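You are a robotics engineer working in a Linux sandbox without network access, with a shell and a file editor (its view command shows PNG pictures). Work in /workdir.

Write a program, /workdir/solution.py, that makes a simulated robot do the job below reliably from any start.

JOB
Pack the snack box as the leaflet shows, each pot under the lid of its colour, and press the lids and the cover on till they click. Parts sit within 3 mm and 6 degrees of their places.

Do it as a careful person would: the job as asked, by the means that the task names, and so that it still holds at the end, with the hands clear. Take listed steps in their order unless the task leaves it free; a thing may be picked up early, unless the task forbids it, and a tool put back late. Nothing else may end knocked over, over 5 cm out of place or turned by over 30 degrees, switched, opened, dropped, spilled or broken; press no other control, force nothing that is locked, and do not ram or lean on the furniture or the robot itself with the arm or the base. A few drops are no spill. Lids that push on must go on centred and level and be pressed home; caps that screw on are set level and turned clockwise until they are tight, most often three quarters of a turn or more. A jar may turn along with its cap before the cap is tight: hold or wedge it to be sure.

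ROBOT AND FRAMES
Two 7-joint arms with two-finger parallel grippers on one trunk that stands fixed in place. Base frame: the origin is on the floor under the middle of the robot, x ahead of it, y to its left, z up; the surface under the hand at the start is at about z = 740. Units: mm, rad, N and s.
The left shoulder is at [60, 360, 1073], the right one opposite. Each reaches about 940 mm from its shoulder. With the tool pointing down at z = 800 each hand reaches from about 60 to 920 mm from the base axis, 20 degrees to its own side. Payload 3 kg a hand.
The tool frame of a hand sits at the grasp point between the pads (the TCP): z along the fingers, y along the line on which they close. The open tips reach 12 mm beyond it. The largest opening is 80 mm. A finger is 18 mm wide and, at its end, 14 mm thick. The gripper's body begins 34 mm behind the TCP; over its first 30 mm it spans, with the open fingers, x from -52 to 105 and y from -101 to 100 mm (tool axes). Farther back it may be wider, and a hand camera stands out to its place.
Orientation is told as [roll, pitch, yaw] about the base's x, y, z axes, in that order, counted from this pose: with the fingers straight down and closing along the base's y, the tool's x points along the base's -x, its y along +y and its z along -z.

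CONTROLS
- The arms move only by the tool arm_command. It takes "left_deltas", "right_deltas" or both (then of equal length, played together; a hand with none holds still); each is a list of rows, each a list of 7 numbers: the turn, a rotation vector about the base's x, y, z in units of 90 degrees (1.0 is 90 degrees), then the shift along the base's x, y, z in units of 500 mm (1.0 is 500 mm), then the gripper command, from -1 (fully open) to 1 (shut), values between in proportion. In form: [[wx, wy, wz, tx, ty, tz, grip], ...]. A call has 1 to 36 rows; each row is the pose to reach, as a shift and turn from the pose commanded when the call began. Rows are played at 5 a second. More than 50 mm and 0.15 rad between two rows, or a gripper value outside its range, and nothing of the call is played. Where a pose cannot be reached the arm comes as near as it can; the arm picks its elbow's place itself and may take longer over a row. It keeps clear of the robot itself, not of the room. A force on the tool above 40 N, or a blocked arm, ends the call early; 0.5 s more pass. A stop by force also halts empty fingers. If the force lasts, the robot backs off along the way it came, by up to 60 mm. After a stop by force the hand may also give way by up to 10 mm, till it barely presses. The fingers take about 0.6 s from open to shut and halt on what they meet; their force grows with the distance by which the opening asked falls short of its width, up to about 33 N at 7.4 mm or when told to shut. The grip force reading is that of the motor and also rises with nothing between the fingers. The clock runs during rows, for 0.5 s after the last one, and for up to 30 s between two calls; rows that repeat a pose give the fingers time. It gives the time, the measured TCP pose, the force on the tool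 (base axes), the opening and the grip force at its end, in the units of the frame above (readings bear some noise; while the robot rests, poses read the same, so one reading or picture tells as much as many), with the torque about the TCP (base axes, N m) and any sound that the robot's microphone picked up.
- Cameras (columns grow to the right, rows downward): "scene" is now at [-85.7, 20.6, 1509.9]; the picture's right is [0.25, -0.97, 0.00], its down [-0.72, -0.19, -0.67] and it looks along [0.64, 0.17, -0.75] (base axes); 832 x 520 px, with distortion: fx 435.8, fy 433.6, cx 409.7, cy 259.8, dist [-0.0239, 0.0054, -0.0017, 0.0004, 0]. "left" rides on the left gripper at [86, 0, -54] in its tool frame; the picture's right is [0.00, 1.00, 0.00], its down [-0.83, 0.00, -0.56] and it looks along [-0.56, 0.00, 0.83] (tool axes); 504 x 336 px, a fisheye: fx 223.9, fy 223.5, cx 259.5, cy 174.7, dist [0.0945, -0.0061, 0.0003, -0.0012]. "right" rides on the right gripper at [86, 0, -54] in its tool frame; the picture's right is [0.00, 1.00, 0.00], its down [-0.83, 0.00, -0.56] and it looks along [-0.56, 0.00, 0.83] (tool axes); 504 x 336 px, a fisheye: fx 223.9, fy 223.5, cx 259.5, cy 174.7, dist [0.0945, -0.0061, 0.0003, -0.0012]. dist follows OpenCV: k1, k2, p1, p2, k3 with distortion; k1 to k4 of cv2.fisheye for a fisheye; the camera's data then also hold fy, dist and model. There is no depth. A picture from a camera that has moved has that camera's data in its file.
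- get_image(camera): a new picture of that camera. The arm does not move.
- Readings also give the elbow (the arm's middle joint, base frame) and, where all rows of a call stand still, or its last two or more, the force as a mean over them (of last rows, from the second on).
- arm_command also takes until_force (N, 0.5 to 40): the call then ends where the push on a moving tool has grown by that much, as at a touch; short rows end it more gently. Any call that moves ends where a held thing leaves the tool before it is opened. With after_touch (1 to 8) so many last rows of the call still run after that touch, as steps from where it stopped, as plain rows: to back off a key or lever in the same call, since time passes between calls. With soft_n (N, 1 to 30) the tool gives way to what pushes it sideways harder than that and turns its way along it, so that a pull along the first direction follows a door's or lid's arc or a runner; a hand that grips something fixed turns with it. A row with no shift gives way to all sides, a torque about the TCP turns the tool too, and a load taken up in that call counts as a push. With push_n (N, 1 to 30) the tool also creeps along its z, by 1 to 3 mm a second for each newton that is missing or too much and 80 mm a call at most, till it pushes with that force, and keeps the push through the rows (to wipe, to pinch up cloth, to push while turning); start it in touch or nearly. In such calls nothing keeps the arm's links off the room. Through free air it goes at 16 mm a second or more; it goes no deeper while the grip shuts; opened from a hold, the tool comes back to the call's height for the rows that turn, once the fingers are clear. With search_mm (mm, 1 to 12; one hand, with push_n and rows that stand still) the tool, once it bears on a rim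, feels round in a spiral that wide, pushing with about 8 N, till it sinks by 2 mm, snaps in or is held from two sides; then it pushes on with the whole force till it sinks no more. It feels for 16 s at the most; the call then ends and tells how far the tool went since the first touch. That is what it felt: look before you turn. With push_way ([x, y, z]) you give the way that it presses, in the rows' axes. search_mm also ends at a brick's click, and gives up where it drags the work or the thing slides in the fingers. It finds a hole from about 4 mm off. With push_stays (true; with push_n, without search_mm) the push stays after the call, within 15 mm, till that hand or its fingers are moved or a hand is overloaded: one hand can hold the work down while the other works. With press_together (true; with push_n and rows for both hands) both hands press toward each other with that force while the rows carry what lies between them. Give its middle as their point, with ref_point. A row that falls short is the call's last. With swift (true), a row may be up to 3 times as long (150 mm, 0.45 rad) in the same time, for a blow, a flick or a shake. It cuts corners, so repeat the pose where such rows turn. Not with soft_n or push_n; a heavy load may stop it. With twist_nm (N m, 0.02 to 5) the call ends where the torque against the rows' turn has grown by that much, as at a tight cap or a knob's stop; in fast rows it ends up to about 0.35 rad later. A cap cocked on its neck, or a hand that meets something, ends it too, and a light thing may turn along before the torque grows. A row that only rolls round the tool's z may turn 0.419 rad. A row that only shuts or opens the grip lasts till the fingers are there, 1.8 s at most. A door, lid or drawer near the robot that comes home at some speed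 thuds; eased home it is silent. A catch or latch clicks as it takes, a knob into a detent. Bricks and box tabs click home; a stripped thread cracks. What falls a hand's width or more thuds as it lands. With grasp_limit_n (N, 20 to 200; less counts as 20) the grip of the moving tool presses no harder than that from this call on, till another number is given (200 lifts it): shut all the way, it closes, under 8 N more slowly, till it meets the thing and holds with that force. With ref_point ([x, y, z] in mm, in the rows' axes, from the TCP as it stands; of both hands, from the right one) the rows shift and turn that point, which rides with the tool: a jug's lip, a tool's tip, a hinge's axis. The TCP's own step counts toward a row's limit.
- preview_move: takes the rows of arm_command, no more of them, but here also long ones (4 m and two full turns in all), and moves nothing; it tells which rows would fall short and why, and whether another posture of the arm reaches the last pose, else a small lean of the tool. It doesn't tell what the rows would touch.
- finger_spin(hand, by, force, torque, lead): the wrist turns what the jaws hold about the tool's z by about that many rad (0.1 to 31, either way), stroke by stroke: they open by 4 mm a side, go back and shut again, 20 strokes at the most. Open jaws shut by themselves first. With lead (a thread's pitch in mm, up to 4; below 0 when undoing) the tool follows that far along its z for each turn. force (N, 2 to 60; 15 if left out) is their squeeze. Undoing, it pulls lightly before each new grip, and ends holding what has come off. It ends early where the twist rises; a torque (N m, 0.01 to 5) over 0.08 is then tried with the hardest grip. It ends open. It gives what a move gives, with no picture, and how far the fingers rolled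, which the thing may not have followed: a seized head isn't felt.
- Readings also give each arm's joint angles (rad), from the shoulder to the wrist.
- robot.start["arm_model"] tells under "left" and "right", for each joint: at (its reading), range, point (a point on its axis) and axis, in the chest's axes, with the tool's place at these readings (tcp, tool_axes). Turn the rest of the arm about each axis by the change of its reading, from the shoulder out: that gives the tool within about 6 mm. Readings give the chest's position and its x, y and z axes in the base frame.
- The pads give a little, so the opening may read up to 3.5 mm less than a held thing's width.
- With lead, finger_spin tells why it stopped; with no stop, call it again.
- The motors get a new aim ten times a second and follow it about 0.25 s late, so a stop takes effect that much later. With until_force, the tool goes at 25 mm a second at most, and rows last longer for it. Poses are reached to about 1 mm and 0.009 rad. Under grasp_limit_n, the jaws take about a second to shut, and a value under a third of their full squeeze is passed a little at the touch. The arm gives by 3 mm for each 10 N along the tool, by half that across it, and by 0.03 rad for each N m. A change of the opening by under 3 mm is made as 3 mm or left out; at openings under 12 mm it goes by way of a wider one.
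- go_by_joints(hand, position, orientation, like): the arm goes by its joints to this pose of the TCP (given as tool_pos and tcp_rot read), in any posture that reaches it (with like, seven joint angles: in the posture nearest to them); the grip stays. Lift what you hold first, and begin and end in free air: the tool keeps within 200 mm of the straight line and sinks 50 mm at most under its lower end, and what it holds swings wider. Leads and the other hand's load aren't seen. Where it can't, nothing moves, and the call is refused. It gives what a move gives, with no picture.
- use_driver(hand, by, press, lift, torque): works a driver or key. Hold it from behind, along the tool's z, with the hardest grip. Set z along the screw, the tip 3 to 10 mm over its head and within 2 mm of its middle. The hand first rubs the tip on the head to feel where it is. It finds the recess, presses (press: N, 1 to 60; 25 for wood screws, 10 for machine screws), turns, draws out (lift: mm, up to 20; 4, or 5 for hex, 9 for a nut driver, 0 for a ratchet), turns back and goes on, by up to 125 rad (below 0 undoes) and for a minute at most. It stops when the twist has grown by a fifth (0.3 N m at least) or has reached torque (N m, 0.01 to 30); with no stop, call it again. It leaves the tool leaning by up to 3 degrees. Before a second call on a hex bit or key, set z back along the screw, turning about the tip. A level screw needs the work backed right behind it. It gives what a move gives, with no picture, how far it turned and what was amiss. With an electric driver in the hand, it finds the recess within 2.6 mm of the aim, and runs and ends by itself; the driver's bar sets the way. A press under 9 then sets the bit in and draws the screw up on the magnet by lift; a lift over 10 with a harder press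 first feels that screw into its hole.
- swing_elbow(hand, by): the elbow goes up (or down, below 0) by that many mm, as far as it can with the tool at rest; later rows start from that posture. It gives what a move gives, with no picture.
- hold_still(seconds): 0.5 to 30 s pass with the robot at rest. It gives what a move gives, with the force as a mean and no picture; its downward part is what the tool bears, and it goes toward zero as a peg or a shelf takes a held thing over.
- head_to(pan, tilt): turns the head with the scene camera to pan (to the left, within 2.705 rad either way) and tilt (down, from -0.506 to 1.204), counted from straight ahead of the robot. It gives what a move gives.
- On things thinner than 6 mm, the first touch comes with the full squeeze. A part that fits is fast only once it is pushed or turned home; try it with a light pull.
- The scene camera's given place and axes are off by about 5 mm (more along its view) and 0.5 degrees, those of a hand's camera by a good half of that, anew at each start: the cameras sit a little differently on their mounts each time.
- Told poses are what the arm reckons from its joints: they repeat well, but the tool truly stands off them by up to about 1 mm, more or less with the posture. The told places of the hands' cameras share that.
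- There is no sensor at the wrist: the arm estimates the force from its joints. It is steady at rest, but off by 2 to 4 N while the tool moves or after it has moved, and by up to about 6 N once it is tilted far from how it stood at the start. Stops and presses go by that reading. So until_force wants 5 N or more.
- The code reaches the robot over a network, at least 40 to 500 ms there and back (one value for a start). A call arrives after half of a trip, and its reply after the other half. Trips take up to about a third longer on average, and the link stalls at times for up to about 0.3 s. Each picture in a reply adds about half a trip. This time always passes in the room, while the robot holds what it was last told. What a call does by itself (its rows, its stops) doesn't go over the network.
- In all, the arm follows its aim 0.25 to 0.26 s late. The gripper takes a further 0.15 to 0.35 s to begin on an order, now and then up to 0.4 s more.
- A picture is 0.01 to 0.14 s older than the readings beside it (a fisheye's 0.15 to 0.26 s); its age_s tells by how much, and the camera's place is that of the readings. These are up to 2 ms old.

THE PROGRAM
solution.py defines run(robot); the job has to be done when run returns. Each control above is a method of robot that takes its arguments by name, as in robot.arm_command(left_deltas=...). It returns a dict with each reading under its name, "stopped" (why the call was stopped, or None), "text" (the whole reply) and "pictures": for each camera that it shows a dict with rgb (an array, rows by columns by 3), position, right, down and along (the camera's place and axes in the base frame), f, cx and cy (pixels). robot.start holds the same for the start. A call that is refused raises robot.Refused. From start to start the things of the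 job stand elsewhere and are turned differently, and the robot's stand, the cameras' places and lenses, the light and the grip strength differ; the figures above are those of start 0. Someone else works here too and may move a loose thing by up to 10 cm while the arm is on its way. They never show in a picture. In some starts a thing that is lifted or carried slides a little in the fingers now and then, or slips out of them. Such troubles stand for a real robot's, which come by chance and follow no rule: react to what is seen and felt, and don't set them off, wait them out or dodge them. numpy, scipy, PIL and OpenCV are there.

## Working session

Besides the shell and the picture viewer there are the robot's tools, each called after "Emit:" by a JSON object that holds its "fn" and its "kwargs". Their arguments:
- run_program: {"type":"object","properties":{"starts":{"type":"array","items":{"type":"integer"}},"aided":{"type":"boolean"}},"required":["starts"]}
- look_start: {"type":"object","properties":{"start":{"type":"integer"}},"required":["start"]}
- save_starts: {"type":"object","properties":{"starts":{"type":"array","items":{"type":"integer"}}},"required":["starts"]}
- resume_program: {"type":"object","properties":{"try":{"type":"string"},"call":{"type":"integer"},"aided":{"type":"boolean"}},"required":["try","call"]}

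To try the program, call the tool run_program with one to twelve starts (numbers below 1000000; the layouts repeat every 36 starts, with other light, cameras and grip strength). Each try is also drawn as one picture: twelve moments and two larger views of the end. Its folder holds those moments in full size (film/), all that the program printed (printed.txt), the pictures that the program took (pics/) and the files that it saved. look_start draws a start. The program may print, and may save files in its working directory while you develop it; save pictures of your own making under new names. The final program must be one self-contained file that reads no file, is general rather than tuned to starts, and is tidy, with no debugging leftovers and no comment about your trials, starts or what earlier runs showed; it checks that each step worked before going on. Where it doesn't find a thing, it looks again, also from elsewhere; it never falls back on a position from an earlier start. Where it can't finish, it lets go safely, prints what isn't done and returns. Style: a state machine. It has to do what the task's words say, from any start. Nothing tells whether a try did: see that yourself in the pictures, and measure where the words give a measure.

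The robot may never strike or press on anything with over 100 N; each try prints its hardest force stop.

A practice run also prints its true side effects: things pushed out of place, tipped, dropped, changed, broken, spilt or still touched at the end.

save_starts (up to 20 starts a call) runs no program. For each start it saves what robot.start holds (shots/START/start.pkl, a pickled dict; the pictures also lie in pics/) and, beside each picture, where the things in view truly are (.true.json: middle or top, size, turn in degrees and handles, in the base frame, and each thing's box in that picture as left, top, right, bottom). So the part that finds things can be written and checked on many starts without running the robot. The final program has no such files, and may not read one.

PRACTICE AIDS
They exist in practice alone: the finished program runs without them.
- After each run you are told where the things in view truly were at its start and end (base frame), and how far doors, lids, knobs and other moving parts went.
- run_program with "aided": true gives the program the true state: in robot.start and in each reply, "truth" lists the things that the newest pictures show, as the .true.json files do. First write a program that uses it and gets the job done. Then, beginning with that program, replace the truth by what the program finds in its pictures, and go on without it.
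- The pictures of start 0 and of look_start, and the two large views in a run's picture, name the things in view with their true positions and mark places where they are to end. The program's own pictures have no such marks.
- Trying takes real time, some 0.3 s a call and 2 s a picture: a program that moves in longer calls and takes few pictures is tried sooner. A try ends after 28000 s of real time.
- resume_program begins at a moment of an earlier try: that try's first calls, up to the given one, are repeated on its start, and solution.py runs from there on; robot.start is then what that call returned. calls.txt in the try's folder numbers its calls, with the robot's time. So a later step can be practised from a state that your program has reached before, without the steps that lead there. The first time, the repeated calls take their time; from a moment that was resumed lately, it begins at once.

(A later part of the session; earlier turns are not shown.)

```bash
cd /workdir; cat src/g_find.py; cat src/b_parts.py
```

```text
SHADE = Solid(block(span(113), span(60), (0, 36)))     # down in the box a pot's wall shows no colour


class Finder:
    """Keeps the poses in the world up to date from pictures."""

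    def __init__(self, world):
        self.world = world

    def peers(self, thing):
        return [other for other in self.world.known(thing) if other.shape.colour == thing.shape.colour]

    def fit(self, thing, guess, views, doubt=FLAT, reaches=WIDE, screens=(), **options):
        if thing.kind and thing.kind.round and abs(guess[2, 2]) > 0.9:
            doubt = (*doubt[:5], 1e-3)
            box = self.world.box
            if norm((guess - box.at @ thing.seat)[:3, 3]) < 15:
                screens, options["vivid"] = [*screens, (SHADE, box.at)], True
        peers = [(solid, peer.at) for peer in self.peers(thing) for solid in peer.shape.solids
                 if thing.kind is not COVER]
        return fit(thing.shape, guess, views, self.world.solids(thing) + list(screens), peers, doubt, reaches, **options)

    def refit(self, thing, views, doubt=FLAT, reaches=WIDE, screens=()):
        """Measures a thing anew, if it still is where it was."""
        result = self.fit(thing, thing.at, views, doubt, reaches, screens, axes=turned(heading(thing.at[:3, 0]) * Z))
        if result.good:
            thing.at = result.at
        return result

    def anchor(self, views, screens=()):
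        """Measures the box and pins the cameras to it, so that what else they show is measured from the box."""
        box = self.world.box
        views[0].doubt = np.full(6, 1e-5)
        result = self.fit(box, box.at, views, ANCHOR, WIDE, screens)
        if result.good:
            self.world.move_box(result.at)
            for view, camera in zip(views, result.cameras):
                view.at, view.doubt = camera, views[0].doubt
        return result.good

    def plainest(self, thing, guess, views, doubts, margin, **options):
        """Fits a thing within each of the doubts; a later one counts only if it fits clearly better."""
        best = self.fit(thing, guess, views, doubts[0], **options)
        for doubt in doubts[1:]:
            result = self.fit(thing, guess, views, doubt, (24,) + WIDE, **options)
            if result.support > best.support + margin:
                best = result
        return best

    def in_hand(self, part, held, view, doubts):
        """The tool's pose in the part's frame after the part may have slid or turned, and how sure that is."""
        result = self.plainest(part, view.tool @ inverse(held), [view], doubts, 0.12, axes=view.tool[:3, :3], even=True)
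        return inverse(result.at) @ view.tool if result.good else held, result.support

    def in_box(self, part, views):
        """Measures a part that has been set into the box. False if it isn't there."""
        guess = self.world.seat(part)
        doubts = SLOTTED if part.kind is DIVIDER else SEATED, PERCHED
        result = self.plainest(part, guess, views, doubts, 0.25, axes=guess[:3, :3])
        if not result.good or part.kind is DIVIDER and result.support < 0.7:
            return False
        rise = (result.at - guess)[2, 3]
        part.at = raised(result.at, -rise * (abs(rise) < 2.5))
        return True

    def score(self, thing, result, views):
        marks = apply(result.at, thing.shape.marks)
        return result.support * agreement(marks, views, thing.shape.colour).mean() ** 0.5 * (result.count >= 20)

    def notch(self, part, at, views):
        """How clearly the views show a divider's slot where that pose has it: in the white one above, else below."""
        heights = np.arange(3, 13, 3) + 15 * (part.base is None)
        lines = apply(at, heights[:, None, None] * Z + np.arange(-9, 10, 1.5)[:, None] * X)
        total = 0
        for view in closest(views, part.middle):
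            pixels, seen = view.project(lines)
            seen &= ~view.hidden(lines.reshape(-1, 3), view.screens + self.world.solids(part)).reshape(seen.shape)
            colours = np.log(sample(view.rgb, pixels[seen.all(1)]) + 20)
            total += np.minimum(*(norm(colours[:, 4:9] - colours[:, [end]]) for end in (0, -1))).max(1).sum()
        return total

    def locate(self, thing, views, near=None):
        """Searches the views for a thing, all over the table or near a place."""
        world, shape, kind = self.world, thing.shape, thing.kind
        rivals = self.peers(thing) + [other for other in world.known(thing) if other is world.leaflet
                                      or other.kind is COVER and shape.colour == "white"]
        views = [view.without([] if kind is COVER and thing.tumbled else rivals) for view in views]
        spots = grid((280, 1080), (-600, 760), 9 if kind else 15)
        if near is not None:
            spots = spots[norm(spots - level(near)) < 220]
        turns = [pose()] if not thing.tumbled else [rest.turn for rest in kind.rests]
        turns = [spin @ turn for turn in turns for spin in spins(1 if kind and kind.round and abs(turn[2, 2]) > 0.9 else 36)]
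        table = TABLE + 4 * (kind is DIVIDER and not thing.tumbled)
        best = 0.0, None
        for floors, doubt in [([table], FLAT)] + [(TABLE + np.array([4, 18, 32, 48]), FREE)] * thing.tumbled:
            starts = [resting(shape, turn, floor) for turn in turns for floor in floors]
            found = guesses(shape, starts, spots, views, 10 if thing.tumbled else 5)
            if doubt is FREE and thing.at is not None:
                found.append(thing.at)
            for guess in found + [at @ shape.over for at in found if kind is SPOON and thing.tumbled]:
                close = closest(views, apply(guess, shape.middle))
                result = self.fit(thing, guess, close, doubt)
                score = self.score(thing, result, close) - 0.1 * (doubt is FREE)
                if score > best[0] and apply(result.at, shape.corners)[:, 2].min() > TABLE - 3:
                    best = score, result.at
            if best[0] > 0.65:
                break
        thing.at = best[1] if best[0] > 0.45 else None
        if kind is DIVIDER and thing.tumbled and thing.at is not None:
            if self.notch(thing, thing.at @ shape.over, views) > 1.5 * self.notch(thing, thing.at, views) + 1.5:
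                thing.at = thing.at @ shape.over
        thing.unsure = kind is LID and thing.tumbled and thing.at is not None and abs(thing.at[2, 2]) > 0.98
        return thing.at is not None

    def locate_box(self, views):
        """Finds the box; if it was known, it is taken to be the same way round."""
        box, before = self.world.box, self.world.box.at
        found = self.locate(box, views)
        if before is not None:
            at, box.at = box.at, before
            if found:
                self.world.move_box(max((at @ spin for spin in spins(2)), key=lambda way: way[:3, 0] @ before[:3, 0]))
        return found

    def locate_white(self, views):
        """White tells little on a bright table, but that divider stands beside the yellow one in the drainer."""
        world, (white, yellow) = self.world, self.world.parts[:2]
        best = 0.35, None, None
        for side in (1, -1) if yellow.at is not None else ():
            world.drainer.at = yellow.at @ pose((0, 21.75 * side, -4))
            guess = yellow.at @ pose(43.5 * side * Y)
            close = closest(views, apply(guess, white.shape.middle))
            result = self.fit(white, guess, close, (2, 2, 0.3, 0.002, 0.002, 0.02), NARROW)
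            if self.score(white, result, close) > best[0]:
                best = self.score(white, result, close), result.at, world.drainer.at
        _, white.at, world.drainer.at = best

    def search(self, part, views, near):
        """Finds a lost part, upright or any other way up."""
        white, yellow = self.world.parts[:2]
        if part is white and not white.tumbled and self.locate(yellow, views, near):
            self.locate_white(views)
        if part.at is None and not self.locate(part, views, near) and not part.tumbled:
            part.tumbled = True
            part.tumbled = self.locate(part, views, near)

    def locate_all(self, views):
        """Large things first, so that they hide their own colour from the search for small ones."""
        for kind in (POT, COVER, ICE, LID, SPOON, FORK, DIVIDER):
            for part in self.world.parts[1:]:
                if part.kind is kind and part.at is None:
                    self.locate(part, views)
        if self.world.parts[0].at is None:
            self.locate_white(views)


# ---------------------------------------------------------------- the things

def span(half):
    return -half, half


def spins(count):
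    return [pose(turn=2 * PI * k / count * Z) for k in range(count)]


def skin(solid, spacing):
    """Points all over the surface of a solid, about `spacing` apart."""
    axes = [np.linspace(a, b, int((b - a) / spacing + 1.99)) for a, b in zip(solid.low, solid.high)]
    points = np.stack(np.meshgrid(*axes), -1).reshape(-1, 3)
    points = points[np.abs(solid.gap(points)) < 0.7 * spacing]
    for _ in range(3):
        heights = points @ solid.planes[:, :3].T + solid.planes[:, 3]
        points = points - solid.planes[heights.argmax(1), :3] * heights.max(1, keepdims=True)
    return points


class Shape:
    """`solids` make the coloured outline; `bulk` is what stands in the way."""

    def __init__(self, colour, solids, bulk=None):
        self.colour = colour
        self.solids = [Solid(points) for points in solids]
        self.bulk = self.solids if bulk is None else [Solid(points) for points in bulk]
        corners = np.vstack(solids)
        self.middle = (corners.min(0) + corners.max(0)) / 2
        self.radius = norm(corners - self.middle).max()
        self.top = corners[:, 2].max() * Z
        self.over = pose(2 * self.middle[2] * Z, PI * X)        # turns it upside down where it lies
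        self.corners = np.vstack([solid.points for solid in self.bulk])
        self.skin = np.vstack([skin(solid, 8) for solid in self.bulk])
        inner = np.vstack([s.middle + (skin(s, 6) - s.middle) * np.clip(1 - 5 / (s.high - s.low), 0.2, 0.9)
                           for s in self.solids])
        marks = [inner[0]]
        while len(marks) < 28:
            marks.append(inner[norm(inner[:, None] - marks).min(1).argmax()])
        self.marks = np.array(marks)


def resting(shape, turn, floor=TABLE):
    """The pose at that turn with its middle over the origin and its lowest point on the floor."""
    at = turn @ pose(-shape.middle)
    return raised(at, floor - apply(at, shape.corners)[:, 2].min())


def box_shape():
    """The box: its x runs toward the cutlery bay."""
    outside = [lathe((3.7, 0), (5.2, 1.5), (5.2, 18.7), (4.7, 19.8), (3.7, 20.2), half=(114.3, 61.2)),
               lathe((4.2, 17), (4.2, 26.2), (3.7, 27.2), (2.7, 27.7), half=(112.5, 59.45))]
    bulk = [block(span(120), span(67), (0, 4))]
    for side in (-1, 1):
        bulk += [block(sorted((113 * side, 117 * side)), span(64), (0, 30)),
                 block(span(117), sorted((60 * side, 64 * side)), (0, 30))]
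    bulk += [block((x, x + 4), span(60), (0, 30)) for x in (15, 43)]
    bulk += [block((52, 108), (y - 3, y + 3), (0, 28)) for y in (6, -46)]
    return Shape("teal", outside, bulk)


def divider_shape(colour, half, bridge):
    wings = [block(sorted((2.5 * side, half * side)), span(2.05), (0, 30), 0.5) for side in (-1, 1)]
    return Shape(colour, wings + [block(span(8), span(2.05), bridge, 0.5)])


def cutlery_shape(colour, *head):
    return Shape(colour, [block((-57, 18), span(7), (0, 12), 3.2), block((16, 24), span(4.5), (5, 8))] + list(head))


def cover_shape():
    """Only the handle has a colour."""
    handle = [block(span(49.9), span(8.75), (60.5, 73), 3.9)]
    handle += [block(sorted((36.6 * side, 47.3 * side)), span(7.5), (44.2, 65)) for side in (-1, 1)]
    return Shape("teal", handle, handle + [block(span(120.5), span(67.5), (0, 44.2))])


@dataclass
class Rest:
    """A way in which a part can lie, its long axis along x, and how it is gripped then."""
    turn: np.ndarray
    pads: float             # height of the middle of the pads
    width: float            # between the pads
    alongs: tuple = (0,)    # where along x it may be gripped, best first


@dataclass(eq=False)
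class Kind:
    """How a sort of part is handled. Its long axis is its x, and upright it stands on z = 0."""
    rests: list             # upright first
    twins: list             # turns that leave it the same
    entry: float            # how far above its seat it comes to the mouth
    hover: float            # how far above its seat the aim is taken
    release: float          # the opening that lets go of it in the box
    round: bool = False
    clicks: bool = False


def bar_rests(upright, on_side, alongs):
    return [Rest(pose(turn=quarters * PI / 2 * X), *grip, alongs)
            for quarters, grip in ((0, upright), (1, on_side), (3, on_side), (2, upright))]


OVER = pose(turn=PI * X)
HALF_TURNS = spins(2) + [raised(spin @ OVER, 46.1) for spin in spins(2)]
DIVIDER = Kind(bar_rests((23, 4), (4, 30), (0, 16, -16, 34, -34, 48, -48)), spins(2), 31, 45, 12)
ICE = Kind(bar_rests((39, 22.5), (14, 46), (0, 20, -20, 42, -42))[:2], HALF_TURNS, 27, 45, 30)
SPOON = Kind([Rest(turn, 11.5, 14, (-16, -24, -6, -34, -46, 8)) for turn in (pose(), OVER)], spins(1), 8, 40, 18.5)
FORK = replace(SPOON, rests=SPOON.rests[:1])        # it is the same on both sides
CUTLERY = SPOON, FORK
POT = Kind([Rest(pose(), 41, 54, (0, 3)), Rest(OVER, 34, 48), Rest(pose(turn=1.48 * Y), 25, 52, (-9, 9))],
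           spins(48), 31, 62, 59, round=True)
LID = Kind([Rest(pose(), 10.5, 55.5, (0, 3)), Rest(OVER, 10.5, 55.5)], spins(48), 9, 50, 61, round=True, clicks=True)
COVER = Kind([Rest(pose(), 66, 18)], spins(2), 36, 50, 40, clicks=True)


@dataclass(eq=False)
class Thing:
    name: str
    shape: Shape
    kind: Kind = None
    seat: np.ndarray = None         # its place in the frame of the box
    base: "Thing" = None            # the part that it fits onto
    at: np.ndarray = None           # where it is, if that is known
    packed: bool = False
    clicked: bool = False
    tumbled: bool = False           # it may lie any way up
    unsure: bool = False            # pictures can't tell which way up
    tries: int = 0
    bumps: list = field(default_factory=list)       # tool poses short of which the fingers landed on something

    @property
    def middle(self):
        return apply(self.at, self.shape.middle)

    def solids(self):
        return [] if self.at is None else [(solid, self.at) for solid in self.shape.bulk]


def packing_list():
    """The parts in the order of the leaflet."""
    across = PI / 2 * Z
    bowl = lathe((1, 9.1), (0.85, 6.4), (0.4, 3.7)) * (19.9, 11.4, 1) + (36.3, 0, 0)
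    tines = [block((34, 56.8), (y - 2.3, y + 2.3), (4.6, 7.6), 0.8) for y in (-8.6, 0, 8.6)]
    white = Thing("white divider", divider_shape("white", 63.5, (0, 15)), DIVIDER, pose((-49, 0, 4)))
    parts = [
        white,
        Thing("yellow divider", divider_shape("yellow", 59.5, (15, 30)), DIVIDER, pose((-49, 0, 4), across), white),
        Thing("ice pack", Shape("blue", [block(span(58.5), span(11.3), (0, 46.1), 5.5)]), ICE,
              pose((31, 0, 4), across)),
        Thing("spoon", cutlery_shape("green", bowl), SPOON, pose((64, 0, 28), across)),
        Thing("fork", cutlery_shape("orange", block((22, 38), span(10.9), (4.6, 7.6), 1), *tines), FORK,
              pose((96, 0, 28), across)),
    ]
    cells = {"red": (-82, 31), "green": (-16, 31), "yellow": (-82, -31), "purple": (-16, -31)}
    cup = [lathe((21, 0), (23, 2), (25.6, 36)), lathe((27, 35), (27, 36.4), (23.5, 44))]
    disc = [lathe((27.6, 0), (27.6, 9.3), (26.8, 10.2))]
    pots = [Thing(f"{colour} pot", Shape(colour, cup), POT, pose((*cell, 4))) for colour, cell in cells.items()]
    lids = [Thing(f"{pot.shape.colour} lid", Shape(pot.shape.colour, disc), LID, raised(pot.seat, 37), pot)
            for pot in pots]
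    return parts + pots + lids + [Thing("cover", cover_shape(), COVER, pose((0, 0, 18)))]


def leaflet_shape():
    """The leaflet's board, leaning back toward its x."""
    return Shape("white", [apply(pose(turn=0.43 * Y), block((0, 5), span(215), (0, 310)))])


def drainer_shape():
    return Shape("white", [block(span(50), span(35), (0, 13))])
```

```bash
cd /workdir; cat src/e_arm.py; cat src/f_plan.py
```

```text
# ---------------------------------------------------------------- the arms

TIP = Solid(block(span(9), (0, 14), (-1, 12)))
SHANK = Solid(np.vstack([block(span(9), (0, 14), (-5, -1)), block(span(10), (8, 24), (-21, -20)),
                         block(span(10), (8, 30), (-35, -34))]))
PALM = Solid(block(span(21), span(102), (-105, -34)))
HOUSINGS = [Solid(block((-53, -20), span(18), (-79, -41))), Solid(block((20, 112), span(14), (-100, -58))),
            Solid(block((74, 112), span(14), (-81, -46))), Solid(lathe((50, -105), (50, -250)))]
FINGER_SKIN = np.vstack([skin(TIP, 4.5), skin(SHANK, 6)])
BODY_SKIN = np.vstack([skin(PALM, 17)] + [skin(solid, 12) for solid in HOUSINGS[:3]] + [skin(HOUSINGS[3], 35)])
DOWN = pose(turn=PI * Y)
STRAIGHT = [0, 0, 0, 2.3, 0, 0.85, 0]       # joint angles with the elbow over the shoulder


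def finger_poses(opening):
    return [spin @ pose(opening / 2 * Y) for spin in spins(2)]


def hand_skin(opening):
    return np.vstack([BODY_SKIN] + [apply(at, FINGER_SKIN) for at in finger_poses(opening)])


def hand_solids(at, opening):
    return ([(solid, at @ finger) for finger in finger_poses(opening) for solid in (TIP, SHANK)]
            + [(solid, at) for solid in [PALM] + HOUSINGS])


def backed(tool, distance):
    return tool @ pose(-distance * Z)


class Dropped(Exception):
    """What the hand held has left it."""


class Reach:
    """What one arm can reach. The twist is the turn of its last joint from the middle of its range."""

    def __init__(self, side):
        self.side = side
        self.sign = 1 if side == "left" else -1
        self.shoulder = np.array([60, 360 * self.sign, 1073])
        self.park = pose((400, 520 * self.sign, 1000)) @ DOWN
        self.middle = pose((480, 0, 960), -0.7 * self.sign * Z) @ DOWN
        self.home = pose((570, 360 * self.sign, 1010)) @ DOWN      # where the upper arm can stand upright

    def outward(self, place, axis):
        way = place - 207 * axis - self.shoulder
        return unit(way - dot(way, axis)[..., None] * axis)

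    def neutral(self, place, axis):
        way = self.outward(place, axis)
        return unit(way + self.sign * np.cross(axis, way))

    def twist(self, at):
        x, axis = at[..., :3, 0], at[..., :3, 2]
        zero = self.neutral(at[..., :3, 3], axis)
        return np.arctan2(dot(x, np.cross(axis, zero)), -dot(x, zero))

    def posed(self, place, axis, twist):
        x = -turned(-axis * twist) @ self.neutral(place, axis)
        return frame(place, np.cross(axis, x), axis)

    def slack(self, at):
        """How far the arm is from being stretched out; negative where the pose is out of reach."""
        place, axis = at[..., :3, 3], at[..., :3, 2]
        stretch = norm(place - 207 * axis - 88 * self.outward(place, axis) - self.shoulder)
        return np.where((np.abs(self.twist(at)) < 2.68) & (stretch > 230), 715 - stretch, -99)

    def strain(self, at):
        """The cost of a pose to this arm."""
        slack = self.slack(at)
        return np.where(slack > 0, cramp(slack, 30) + 0.2 * self.twist(at) ** 2 - slack / 200 + 2, np.inf)

    def nearer(self, at):
        """The pose, drawn toward the shoulder if it is out of reach."""
        inward = unit(level(self.shoulder - at[:3, 3]))
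        return next((near for near in (pose(back * inward) @ at for back in range(0, 300, 20)) if self.slack(near) > 10), at)

    def path(self, start, goal, step):
        """Poses up to `step` apart on a straight line, turning the way that the wrist allows."""
        swing = np.cross(start[:3, 2], goal[:3, 2])
        swing = unit(swing) * np.arctan2(norm(swing), start[:3, 2] @ goal[:3, 2])
        twists = self.twist(start), self.twist(goal)
        count = int(norm(goal[:3, 3] - start[:3, 3]) / step) + 1
        while True:
            poses = [self.posed((1 - s) * start[:3, 3] + s * goal[:3, 3], turned(s * swing) @ start[:3, 2],
                                (1 - s) * twists[0] + s * twists[1]) for s in np.linspace(0, 1, count + 1)]
            turn = max(norm(turn_of(inverse(a) @ b)) for a, b in zip(poses, poses[1:]))
            if turn < 0.13 or count > 120:
                return poses[1:]
            count = int(count * turn / 0.125) + 1

    def course(self, start, stops, step):
        poses = [start]
        for stop in stops:
            poses += self.path(poses[-1], stop, step)
        return poses[1:]


def cramp(gap, wanted):
    """The cost of having less room than wanted."""
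    return 6 * np.maximum(0, 1 - gap / wanted) ** 2


class Arm(Reach):
    """One arm with its gripper and camera. Both arms share the newest readings."""

    def __init__(self, robot, side, readings):
        super().__init__(side)
        self.robot, self.readings = robot, readings
        self.aim = self.at          # the pose last commanded, as far as it is known
        self.opening = 80.0
        self.load = 0.0             # the width of what it holds
        self.clicked = False
        self.short = False          # its last move fell short of the pose
        self.eye = inverse(self.at) @ camera_pose(robot.start["pictures"][side])
        self.mount, self.doubt, self.gains = np.eye(4), (3, 0.006), None

    @property
    def at(self):
        at = pose(self.readings[self.side + "_tool_pos"])
        at[:3, :3] = Rotation.from_euler("xyz", self.readings[self.side + "_tcp_rot"]).as_matrix() * (-1, 1, -1)
        return at

    @property
    def width(self):
        return self.readings[self.side + "_grip_width"]

    @property
    def force(self):
        return np.array(self.readings[self.side + "_contact_force"])

    @property
    def joints(self):
        return np.array(self.readings[self.side + "_joint angles"])

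    @property
    def wound(self):
        """Whether shoulder or wrist have drifted so far that a joint has come to its end, or soon may."""
        return self.short or abs(self.joints[2]) > 0.9 or abs(self.joints[4]) > 1.8

    def unwind(self):
        """In free air: goes home by the joints, into the usual posture; by halves where no way leads there at once."""
        share = 1
        for _ in range(8):
            like = self.joints + share * (STRAIGHT - self.joints)
            try:
                self.readings.update(self.robot.go_by_joints(hand=self.side, position=self.home[:3, 3].tolist(),
                                                             orientation=[0, 0, 0], like=like.tolist()))
                if share == 1:
                    break
                share = 1
            except self.robot.Refused:
                share /= 2
                if share < 0.2:
                    self.readings.update(self.robot.swing_elbow(hand=self.side, by=300))
                    share = 1
        self.aim, self.short = self.at, False

    def rows(self, poses):
        rows = [[*turn_of(at @ inverse(self.aim)) / (PI / 2), *(at - self.aim)[:3, 3] / 500, 1 - self.opening / 40]
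                for at in poses]
        return {self.side + "_deltas": np.array(rows).tolist()}

    def play(self, poses, **options):
        """Goes through the poses. True if nothing stopped it and it got there."""
        while poses:
            turns = np.array([norm(turn_of(at @ inverse(self.aim))) for at in poses[:36]] + [PI])
            count = (turns > 2.8).argmax()
            reply = self.robot.arm_command(**self.rows(poses[:count]), **options)
            self.readings.update(reply)
            self.clicked |= "snap" in str(reply.get("heard"))
            aim, poses = poses[count - 1], poses[count:]
            shift, turn = (self.at - aim)[:3, 3], turn_of(self.at @ inverse(aim))
            share = 1 if reply["stopped"] or norm(shift) > 1.5 or norm(turn) > 0.015 else 0.25
            self.aim = nudged(aim, share * shift, share * turn, aim[:3, 3])
            if self.load and (self.width < self.load / 2 or "left the tool" in str(reply["stopped"])):
                self.load = 0.0
                raise Dropped
            self.short = not reply["stopped"] and (norm(shift) > 10 or norm(turn) > 0.1)
            if reply["stopped"] or self.short:
                return False
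        return True

    def move(self, *stops, step=35, feel=None):
        """Goes by the stops and comes to rest; with `feel` it ends at a touch of so many newtons."""
        poses = self.course(self.aim, stops, step)
        return self.play(poses + poses[-1:] * 2, **({"until_force": feel} if feel else {}))

    def reaches(self, *stops):
        """Whether the robot itself finds that the arm gets by these stops."""
        poses = self.course(self.aim, stops, 200)
        rows = self.rows(poses[::-len(poses) // 30][::-1])
        return not self.robot.preview_move(**rows).get(self.side + " hand would fall short")

    def shift(self, by, step=10, feel=None):
        return self.move(pose(by) @ self.aim, step=step, feel=feel)

    def open(self, opening):
        """Sets the fingers; 0 shuts them."""
        self.opening, self.load = float(np.clip(opening, 0, 80)), 0.0
        self.play([self.aim] * 7)

    def withdraw(self):
        """Backs off from the other hand, and parks."""
        self.move(backed(self.at, 90), self.park)
        if self.wound:
            self.unwind()
            self.move(self.park)

    def look(self):
        picture = self.robot.get_image(camera=self.side)["pictures"][self.side]
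        tool = camera_pose(picture) @ inverse(self.eye)
        view = View(picture, self.mount, self.doubt, self.gains, hand_solids(tool, self.width - 2)[:5])
        view.tool, self.gains = tool, view.gains
        return view

    def facing(self, target, distance, yaw):
        """The upright tool pose at which the camera has the target that far off, in the middle of its picture."""
        tool = pose(turn=yaw * Z) @ DOWN
        return pose(target - apply(tool @ self.eye, distance * Z)) @ tool


# ---------------------------------------------------------------- planning

PITCHES = (0, 0.26, -0.26, 0.52, -0.52, 0.72, -0.72)
Aim = Enum("Aim", "PACK STAGE PASS DRAG FEEL")      # to its seat, a better spot, the other hand; nearer; which way up


@dataclass(eq=False)
class Grasp:
    tool: np.ndarray        # the tool in the part's frame as the fingers come down
    held: np.ndarray        # and once they have shut and drawn the part into line
    width: float
    openings: tuple         # roomiest first
    cost: float
    plain: bool = False     # good for setting the part into the box
    stands: bool = False    # good for setting it upright on the table

    def twin(self, twin):
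        return replace(self, tool=twin @ self.tool, held=twin @ self.held)


@dataclass(eq=False)
class Pick:
    arm: Reach
    grasp: Grasp
    opening: float
    aim: Aim
    cost: float


def standing(part, held):
    """The twin with which a hand that holds the part so can stand it on the table, or None."""
    twin = max(part.kind.twins, key=lambda twin: -(twin @ held)[2, 2])
    tool = twin @ held
    return twin if tool[2, 2] < -0.7 and apply(tool, BODY_SKIN)[:, 2].min() > 2 else None


def grasps_of(part):
    """The ways to grip a part, leaving out those that its twins give."""
    kind, result = part.kind, []
    for rest in kind.rests:
        upright = rest is kind.rests[0]
        back = inverse(resting(part.shape, rest.turn, 0))
        slants = [(0, 0)]
        if kind is DIVIDER and upright:
            slants += [(0, side * roll) for side in (1, -1) for roll in (0.07, 0.14, 0.2, 0.26)]
        elif kind in (ICE, *CUTLERY):
            slants += [(side * skew, 0) for side in (1, -1) for skew in (0.45, 0.8)]
        for (rank, along), pitch, flip, (skew, roll) in itertools.product(
                enumerate(rest.alongs), PITCHES, spins(2), slants):
            if skew and abs(pitch) < 0.5 or roll and pitch:
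                continue
            turn = flip @ pose(turn=(PI + pitch) * Y) @ pose(-3.5 * Z)
            height = max(rest.pads - 4 * (pitch != 0 and rest.pads > 30) + 10 * abs(roll),
                         (1 if rest.pads < 5 else 2) - apply(turn, TIP.points)[:, 2].min())
            pads = back @ pose((along, 0, height))
            need = rest.width / np.cos(skew) + 18 * abs(np.tan(skew)) + 20 * abs(roll)
            unseen = kind is DIVIDER and inverse(pads @ turn)[0, 3] < -8
            result.append(Grasp(pads @ pose(turn=skew * Z + roll * X) @ turn, pads @ turn, rest.width,
                                tuple(min(need + spare, 80) for spare in (22, 14, 8, 5)),
                                0.5 * rank + 4 * abs(pitch) + 10 * abs(skew) + 40 * abs(roll) + 3 * unseen,
                                upright and not skew and (not pitch or kind is DIVIDER),
                                standing(part, pads @ turn) is not None))
    return result


class World:
    """The things as far as they are known, and the geometry of handling them."""

    def __init__(self, arms):
        self.arms = arms
        self.box = Thing("box", box_shape())
        self.leaflet = Thing("leaflet", leaflet_shape())
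        self.drainer = Thing("drainer", drainer_shape())
        self.parts = packing_list()
        self.things = [self.box, self.leaflet, self.drainer] + self.parts
        self.grasps = {part: grasps_of(part) for part in self.parts}

    def other(self, arm):
        return next(other for other in self.arms if other is not arm)

    def known(self, but=None):
        return [thing for thing in self.things if thing is not but and thing.at is not None]

    def solids(self, but=None):
        return [pair for thing in self.known(but) for pair in thing.solids()]

    def move_box(self, at):
        for part in self.parts:
            if part.packed:
                part.at = at @ inverse(self.box.at) @ part.at
        self.box.at = at

    def seat(self, part):
        """Where the part has to go: its place in the box, shifted with the part that it fits onto."""
        seat, base = self.box.at @ part.seat, part.base
        if base is None or not base.packed or part.clicked:
            return seat
        shift = level(apply(base.at, base.shape.top) - apply(self.box.at @ base.seat, base.shape.top))
        return pose(shift / 2 if part.kind is DIVIDER else shift) @ seat

    def uppermost(self):
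        """The packed parts that can still be taken out."""
        packed = [part for part in self.parts if part.packed]
        below = [part.base for part in self.parts if part.packed or part.clicked]
        return [part for part in packed if part not in below
                and (part.kind is not DIVIDER or all(other.kind is not POT for other in packed))]

    def misfit(self, part):
        """How far the part is off its place, as a share of the 3 mm and 6 degrees allowed."""
        off = inverse(self.box.at @ part.seat) @ part.at
        angle = lean(off[:3, 2]) if part.kind.round else min(norm(turn_of(off @ twin)) for twin in part.kind.twins)
        return max(norm(apply(off, part.shape.middle) - part.shape.middle) / 3, angle / np.radians(6))

    # ---- room

    def gap(self, points, but=None):
        """The least distance, up to 30 mm, from the points to any thing but one."""
        least, low, high = 30.0, points.min(0) - 30, points.max(0) + 30
        for thing in self.known(but):
            corners = apply(thing.at, thing.shape.corners)
            if (corners.max(0) > low).all() and (corners.min(0) < high).all():
                near = ((points < corners.max(0) + 30) & (points > corners.min(0) - 30)).all(1)
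                least = solid_gap(points[near], thing.solids(), least)
        return least

    def room(self, tool, opening, but=None):
        """The hand's least distance from things on its way straight down to that pose."""
        points = apply(tool, hand_skin(opening))
        if points[:, 2].min() < TABLE + 0.5:
            return -9
        least = self.gap(points, but)
        return least if least < -2 else min(least, self.gap(np.vstack([points + up * Z for up in (9, 20, 36, 60)]), but))

    def route(self, arm, start, goal, points):
        """Stops that take the points (in the tool's frame) up, over all things and down to the goal."""
        best = -np.inf, None
        for inward, height in itertools.product((0, 90, 180), range(780, 1041, 20)):
            ends = [raised(at, max(0, height - at[2, 3])) for at in (start, goal)]
            vias = [pose(inward * unit(level(arm.shoulder - at[:3, 3]))) @ at for at in ends
                    if inward and arm.slack(at) < 200]
            poses = arm.course(ends[0], vias + ends[1:], 30)
            least = min(min(self.gap(swept), swept[:, 2].min() - TABLE) for swept in (apply(at, points) for at in poses))
            if least > best[0] + 2 and min(map(arm.slack, ends)) > -5:
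                best = least, ends[:1] + vias + ends[1:]
            if best[0] >= 18:
                break
        return (best[1] or []) + [goal]

    # ---- grasps

    def seating(self, part, arm, held):
        """The cost and the twin with which the arm, holding the part so, sets it in best."""
        twins = np.array(part.kind.twins)
        tools = self.seat(part) @ twins @ held
        costs = np.where(lean(-tools[:, :3, 2]) < 0.8, arm.strain(tools) + cramp(arm.slack(tools), 25), np.inf)
        best = np.inf, None
        for index in np.argsort(costs):
            if costs[index] >= best[0]:
                break
            room = self.room(tools[index], part.kind.release - 3, part)
            if room > -1.8 and costs[index] + cramp(room, 4) < best[0]:
                best = costs[index] + cramp(room, 4), twins[index]
        return best

    def options(self, part, at, plain):
        """The grasps of the part at that pose that an arm reaches, cheapest first: (cost, arm, grasp, twin)."""
        grasps = [grasp for grasp in self.grasps[part] if grasp.plain or not plain]
        tools = at @ np.array(part.kind.twins) @ np.array([grasp.tool for grasp in grasps])[:, None]
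        tilt = np.abs(tools[..., 2, 1])
        own = np.where((tools[..., 2, 2] < -0.68) & (tilt < 0.6), [[grasp.cost] for grasp in grasps] + 8 * tilt, np.inf)
        costs = np.array([own + arm.strain(tools) for arm in self.arms])
        for side, index, twin in zip(*np.unravel_index(np.argsort(costs, axis=None), costs.shape)):
            if np.isinf(costs[side, index, twin]):
                return
            yield costs[side, index, twin], self.arms[side], grasps[index], part.kind.twins[twin]

    def opening_for(self, part, grasp):
        """The cost of the room round that grasp, and the opening that gives most of it."""
        seated = norm(part.middle - apply(self.seat(part), part.shape.middle)) < 12
        best, least = (np.inf, None), -3 if seated else 1
        tool = part.at @ grasp.tool
        bumps = sum(norm((tool - bump)[:3, 3]) < 12 and abs(tool[:3, 1] @ bump[:3, 1]) > 0.9 for bump in part.bumps)
        for opening in grasp.openings if bumps < 2 else ():
            room = self.room(tool, opening)
            if room > least and cramp(room, 7) + 6 * bumps < best[0]:
                best = cramp(room, 7) + 6 * bumps, opening
            if room >= (opening - grasp.openings[-1]) / 2 + 2 or room < -8:
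                break
        return best

    def direct_pick(self, part):
        """The best grasp with which one arm takes the part from where it is to its seat."""
        best, least, seatings = None, np.inf, {}
        for cost, arm, grasp, twin in self.options(part, part.at, True):
            if cost > least - 1:
                break
            if (arm, grasp) not in seatings:
                seatings[arm, grasp] = self.seating(part, arm, grasp.held)[0]
            if cost + seatings[arm, grasp] < least - 0.5:
                extra, opening = self.opening_for(part, grasp.twin(twin))
                if cost + extra + seatings[arm, grasp] < least:
                    least = cost + extra + seatings[arm, grasp]
                    best = Pick(arm, grasp.twin(twin), opening, Aim.PACK, cost + extra)
        return best

    def pick(self, part):
        """The best grasp of the part: one that packs it, else one that brings it nearer to that."""
        if part.unsure:
            return self.touch(part, Aim.FEEL) or self.touch(part, Aim.DRAG)
        best = self.direct_pick(part)
        for cost, arm, grasp, twin in self.options(part, part.at, False):
            aim, cost = (Aim.STAGE, cost + 8) if grasp.stands else (Aim.PASS, cost + 25)
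            if best and cost > best.cost + (17 if aim is Aim.PASS else 0):
                break
            if best is None or cost < best.cost:
                extra, opening = self.opening_for(part, grasp.twin(twin))
                if cost + extra < (best.cost if best else np.inf) and (
                        aim is Aim.STAGE or self.partner(part, self.other(arm), grasp.held, grasp.width)):
                    best = Pick(arm, grasp.twin(twin), opening, aim, cost + extra)
        return best if best or self.misfit(part) < 2 else self.touch(part, Aim.DRAG)

    def touch(self, part, aim):
        """The best way for the shut fingertips to bear on the top of a part."""
        arm = min(self.arms, key=lambda arm: norm(arm.shoulder - part.middle))
        outward = heading(part.middle - arm.shoulder)
        spot = apply(part.at, -8 * X) if part.kind in CUTLERY else part.middle
        spot[2] = apply(part.at, part.shape.corners)[:, 2].max()
        slants = (0, 0.25, 0.45) if aim is Aim.FEEL else (0, 0.25, 0.45, 0.6, 0.75)
        best, least = None, np.inf
        for slant, aside, twist in itertools.product(slants, (0, 0.3, -0.3, 0.6, -0.6), np.arange(-2.6, 2.7, 0.2)):
            tool = arm.posed(spot, np.sin(slant) * bearing(outward + aside) - np.cos(slant) * Z, twist)
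            tips = apply(tool, np.vstack([apply(at, TIP.points) for at in finger_poses(0)]))
            tool = pose(spot - tips[tips[:, 2] < tips[:, 2].min() + 1].mean(0)) @ tool
            cost = arm.strain(tool) + 3 * slant
            if cost < least:
                room = self.room(tool, 0, part)
                if room > 1 and cost + cramp(room, 8) < least:
                    least, tool = cost + cramp(room, 8), inverse(part.at) @ tool
                    best = Pick(arm, Grasp(tool, tool, 0, (0,), 0), 0, aim, least)
        return best

    def drag_way(self, part, arm, tool):
        """A free way along the table that ends with room round the part and within easy reach."""
        own, hand = apply(part.at, part.shape.skin), apply(tool, hand_skin(0))
        start = min(0, self.gap(own, part))

        def merit(way):
            free = min(min(self.gap(own + share * way, part) - start, self.gap(hand + share * way, part) - 2)
                       for share in np.linspace(0.2, 1, 5))
            far = norm(level(part.middle + way - arm.shoulder))
            return (40 * min(free, 0) + 3 * self.gap(own + way, part) - max(far - 700, 380 - (part.middle + way)[0], 0)
                    - 0.1 * norm(way) - 1000 * (arm.slack(pose(way) @ tool) < 0))

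        along = heading(part.at[:3, 0])
        return max((length * bearing(along + turn * PI / 12) for length in (40, 70, 100, 140) for turn in range(24)),
                   key=merit)

    def staging(self, part, arm, held, avoid=(0, 0, 0)):
        """The nearest free pose at which the arm can set the part down so that it is easy to pack."""
        spots = grid((400, 721), (-420, 561), 35)
        spots = spots[norm(spots - level(np.array(avoid))) > 150]
        twin = standing(part, held)
        if twin is None:
            return None
        upright = resting(part.shape, pose()) @ twin
        best, before = (np.inf, None), part.at
        for spot in spots[np.argsort(norm(spots - level(arm.at[:3, 3])))]:
            for spin in spins(8):
                part.at = pose(spot) @ spin @ upright
                tool = part.at @ held
                if arm.strain(tool) > 3 or self.gap(apply(part.at, part.shape.skin), part) < 25:
                    continue
                if self.room(tool, 70, part) > 10:
                    pick = self.direct_pick(part)
                    if pick and pick.cost < best[0]:
                        best = pick.cost, part.at
            if best[0] < 4:
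                break
        part.at = before
        return best[1]

    def partner(self, part, taker, held, width):
        """A plain grasp with which the taker gets the part from the hand that holds it so."""
        giver, best = hand_solids(held, width + 14), (np.inf, None)
        for grasp in self.grasps[part]:
            if not grasp.plain or grasp.cost > best[0] or not np.allclose(grasp.tool, grasp.held):
                continue
            if part.kind is DIVIDER and self.seating(part, taker, grasp.held)[1] is None:
                continue
            for twin in part.kind.twins:
                way = np.vstack([apply(backed(twin @ grasp.held, back), hand_skin(grasp.openings[1])) for back in (0, 25)])
                gap = solid_gap(way, giver)
                if gap > 4 and grasp.cost + cramp(gap, 20) < best[0]:
                    best = grasp.cost + cramp(gap, 20), grasp.twin(twin)
        return best[1]

    def meetings(self, giver, held, taken):
        """Poses of the part in mid-air at which both hands reach it, the easiest first."""
        taker = self.other(giver)
        across = unit((backed(taken, 150) - backed(held, 150))[:3, 3])
        middle = (held + taken)[:3, 3] / 2
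        aligned = inverse(frame(middle, across, unit(np.cross(across, (0.3, 0.5, 0.8)))))
        found = []
        for yaw, roll, x in itertools.product((0, 0.4, -0.4), np.arange(0, 2 * PI, PI / 12), (480, 560)):
            at = pose((x, 0, 960), yaw * Z) @ pose(turn=roll * Y) @ pose(turn=(giver.sign + 1) * PI / 2 * Z) @ aligned
            cost = sum(arm.strain(at @ tool) + lean(-(at @ tool)[:3, 2]) ** 4 / 2
                       for arm, tool in ((giver, held), (taker, taken)))
            if cost < 20:
                found.append((cost, at))
        return [at for _, at in sorted(found, key=lambda entry: entry[0])]
```

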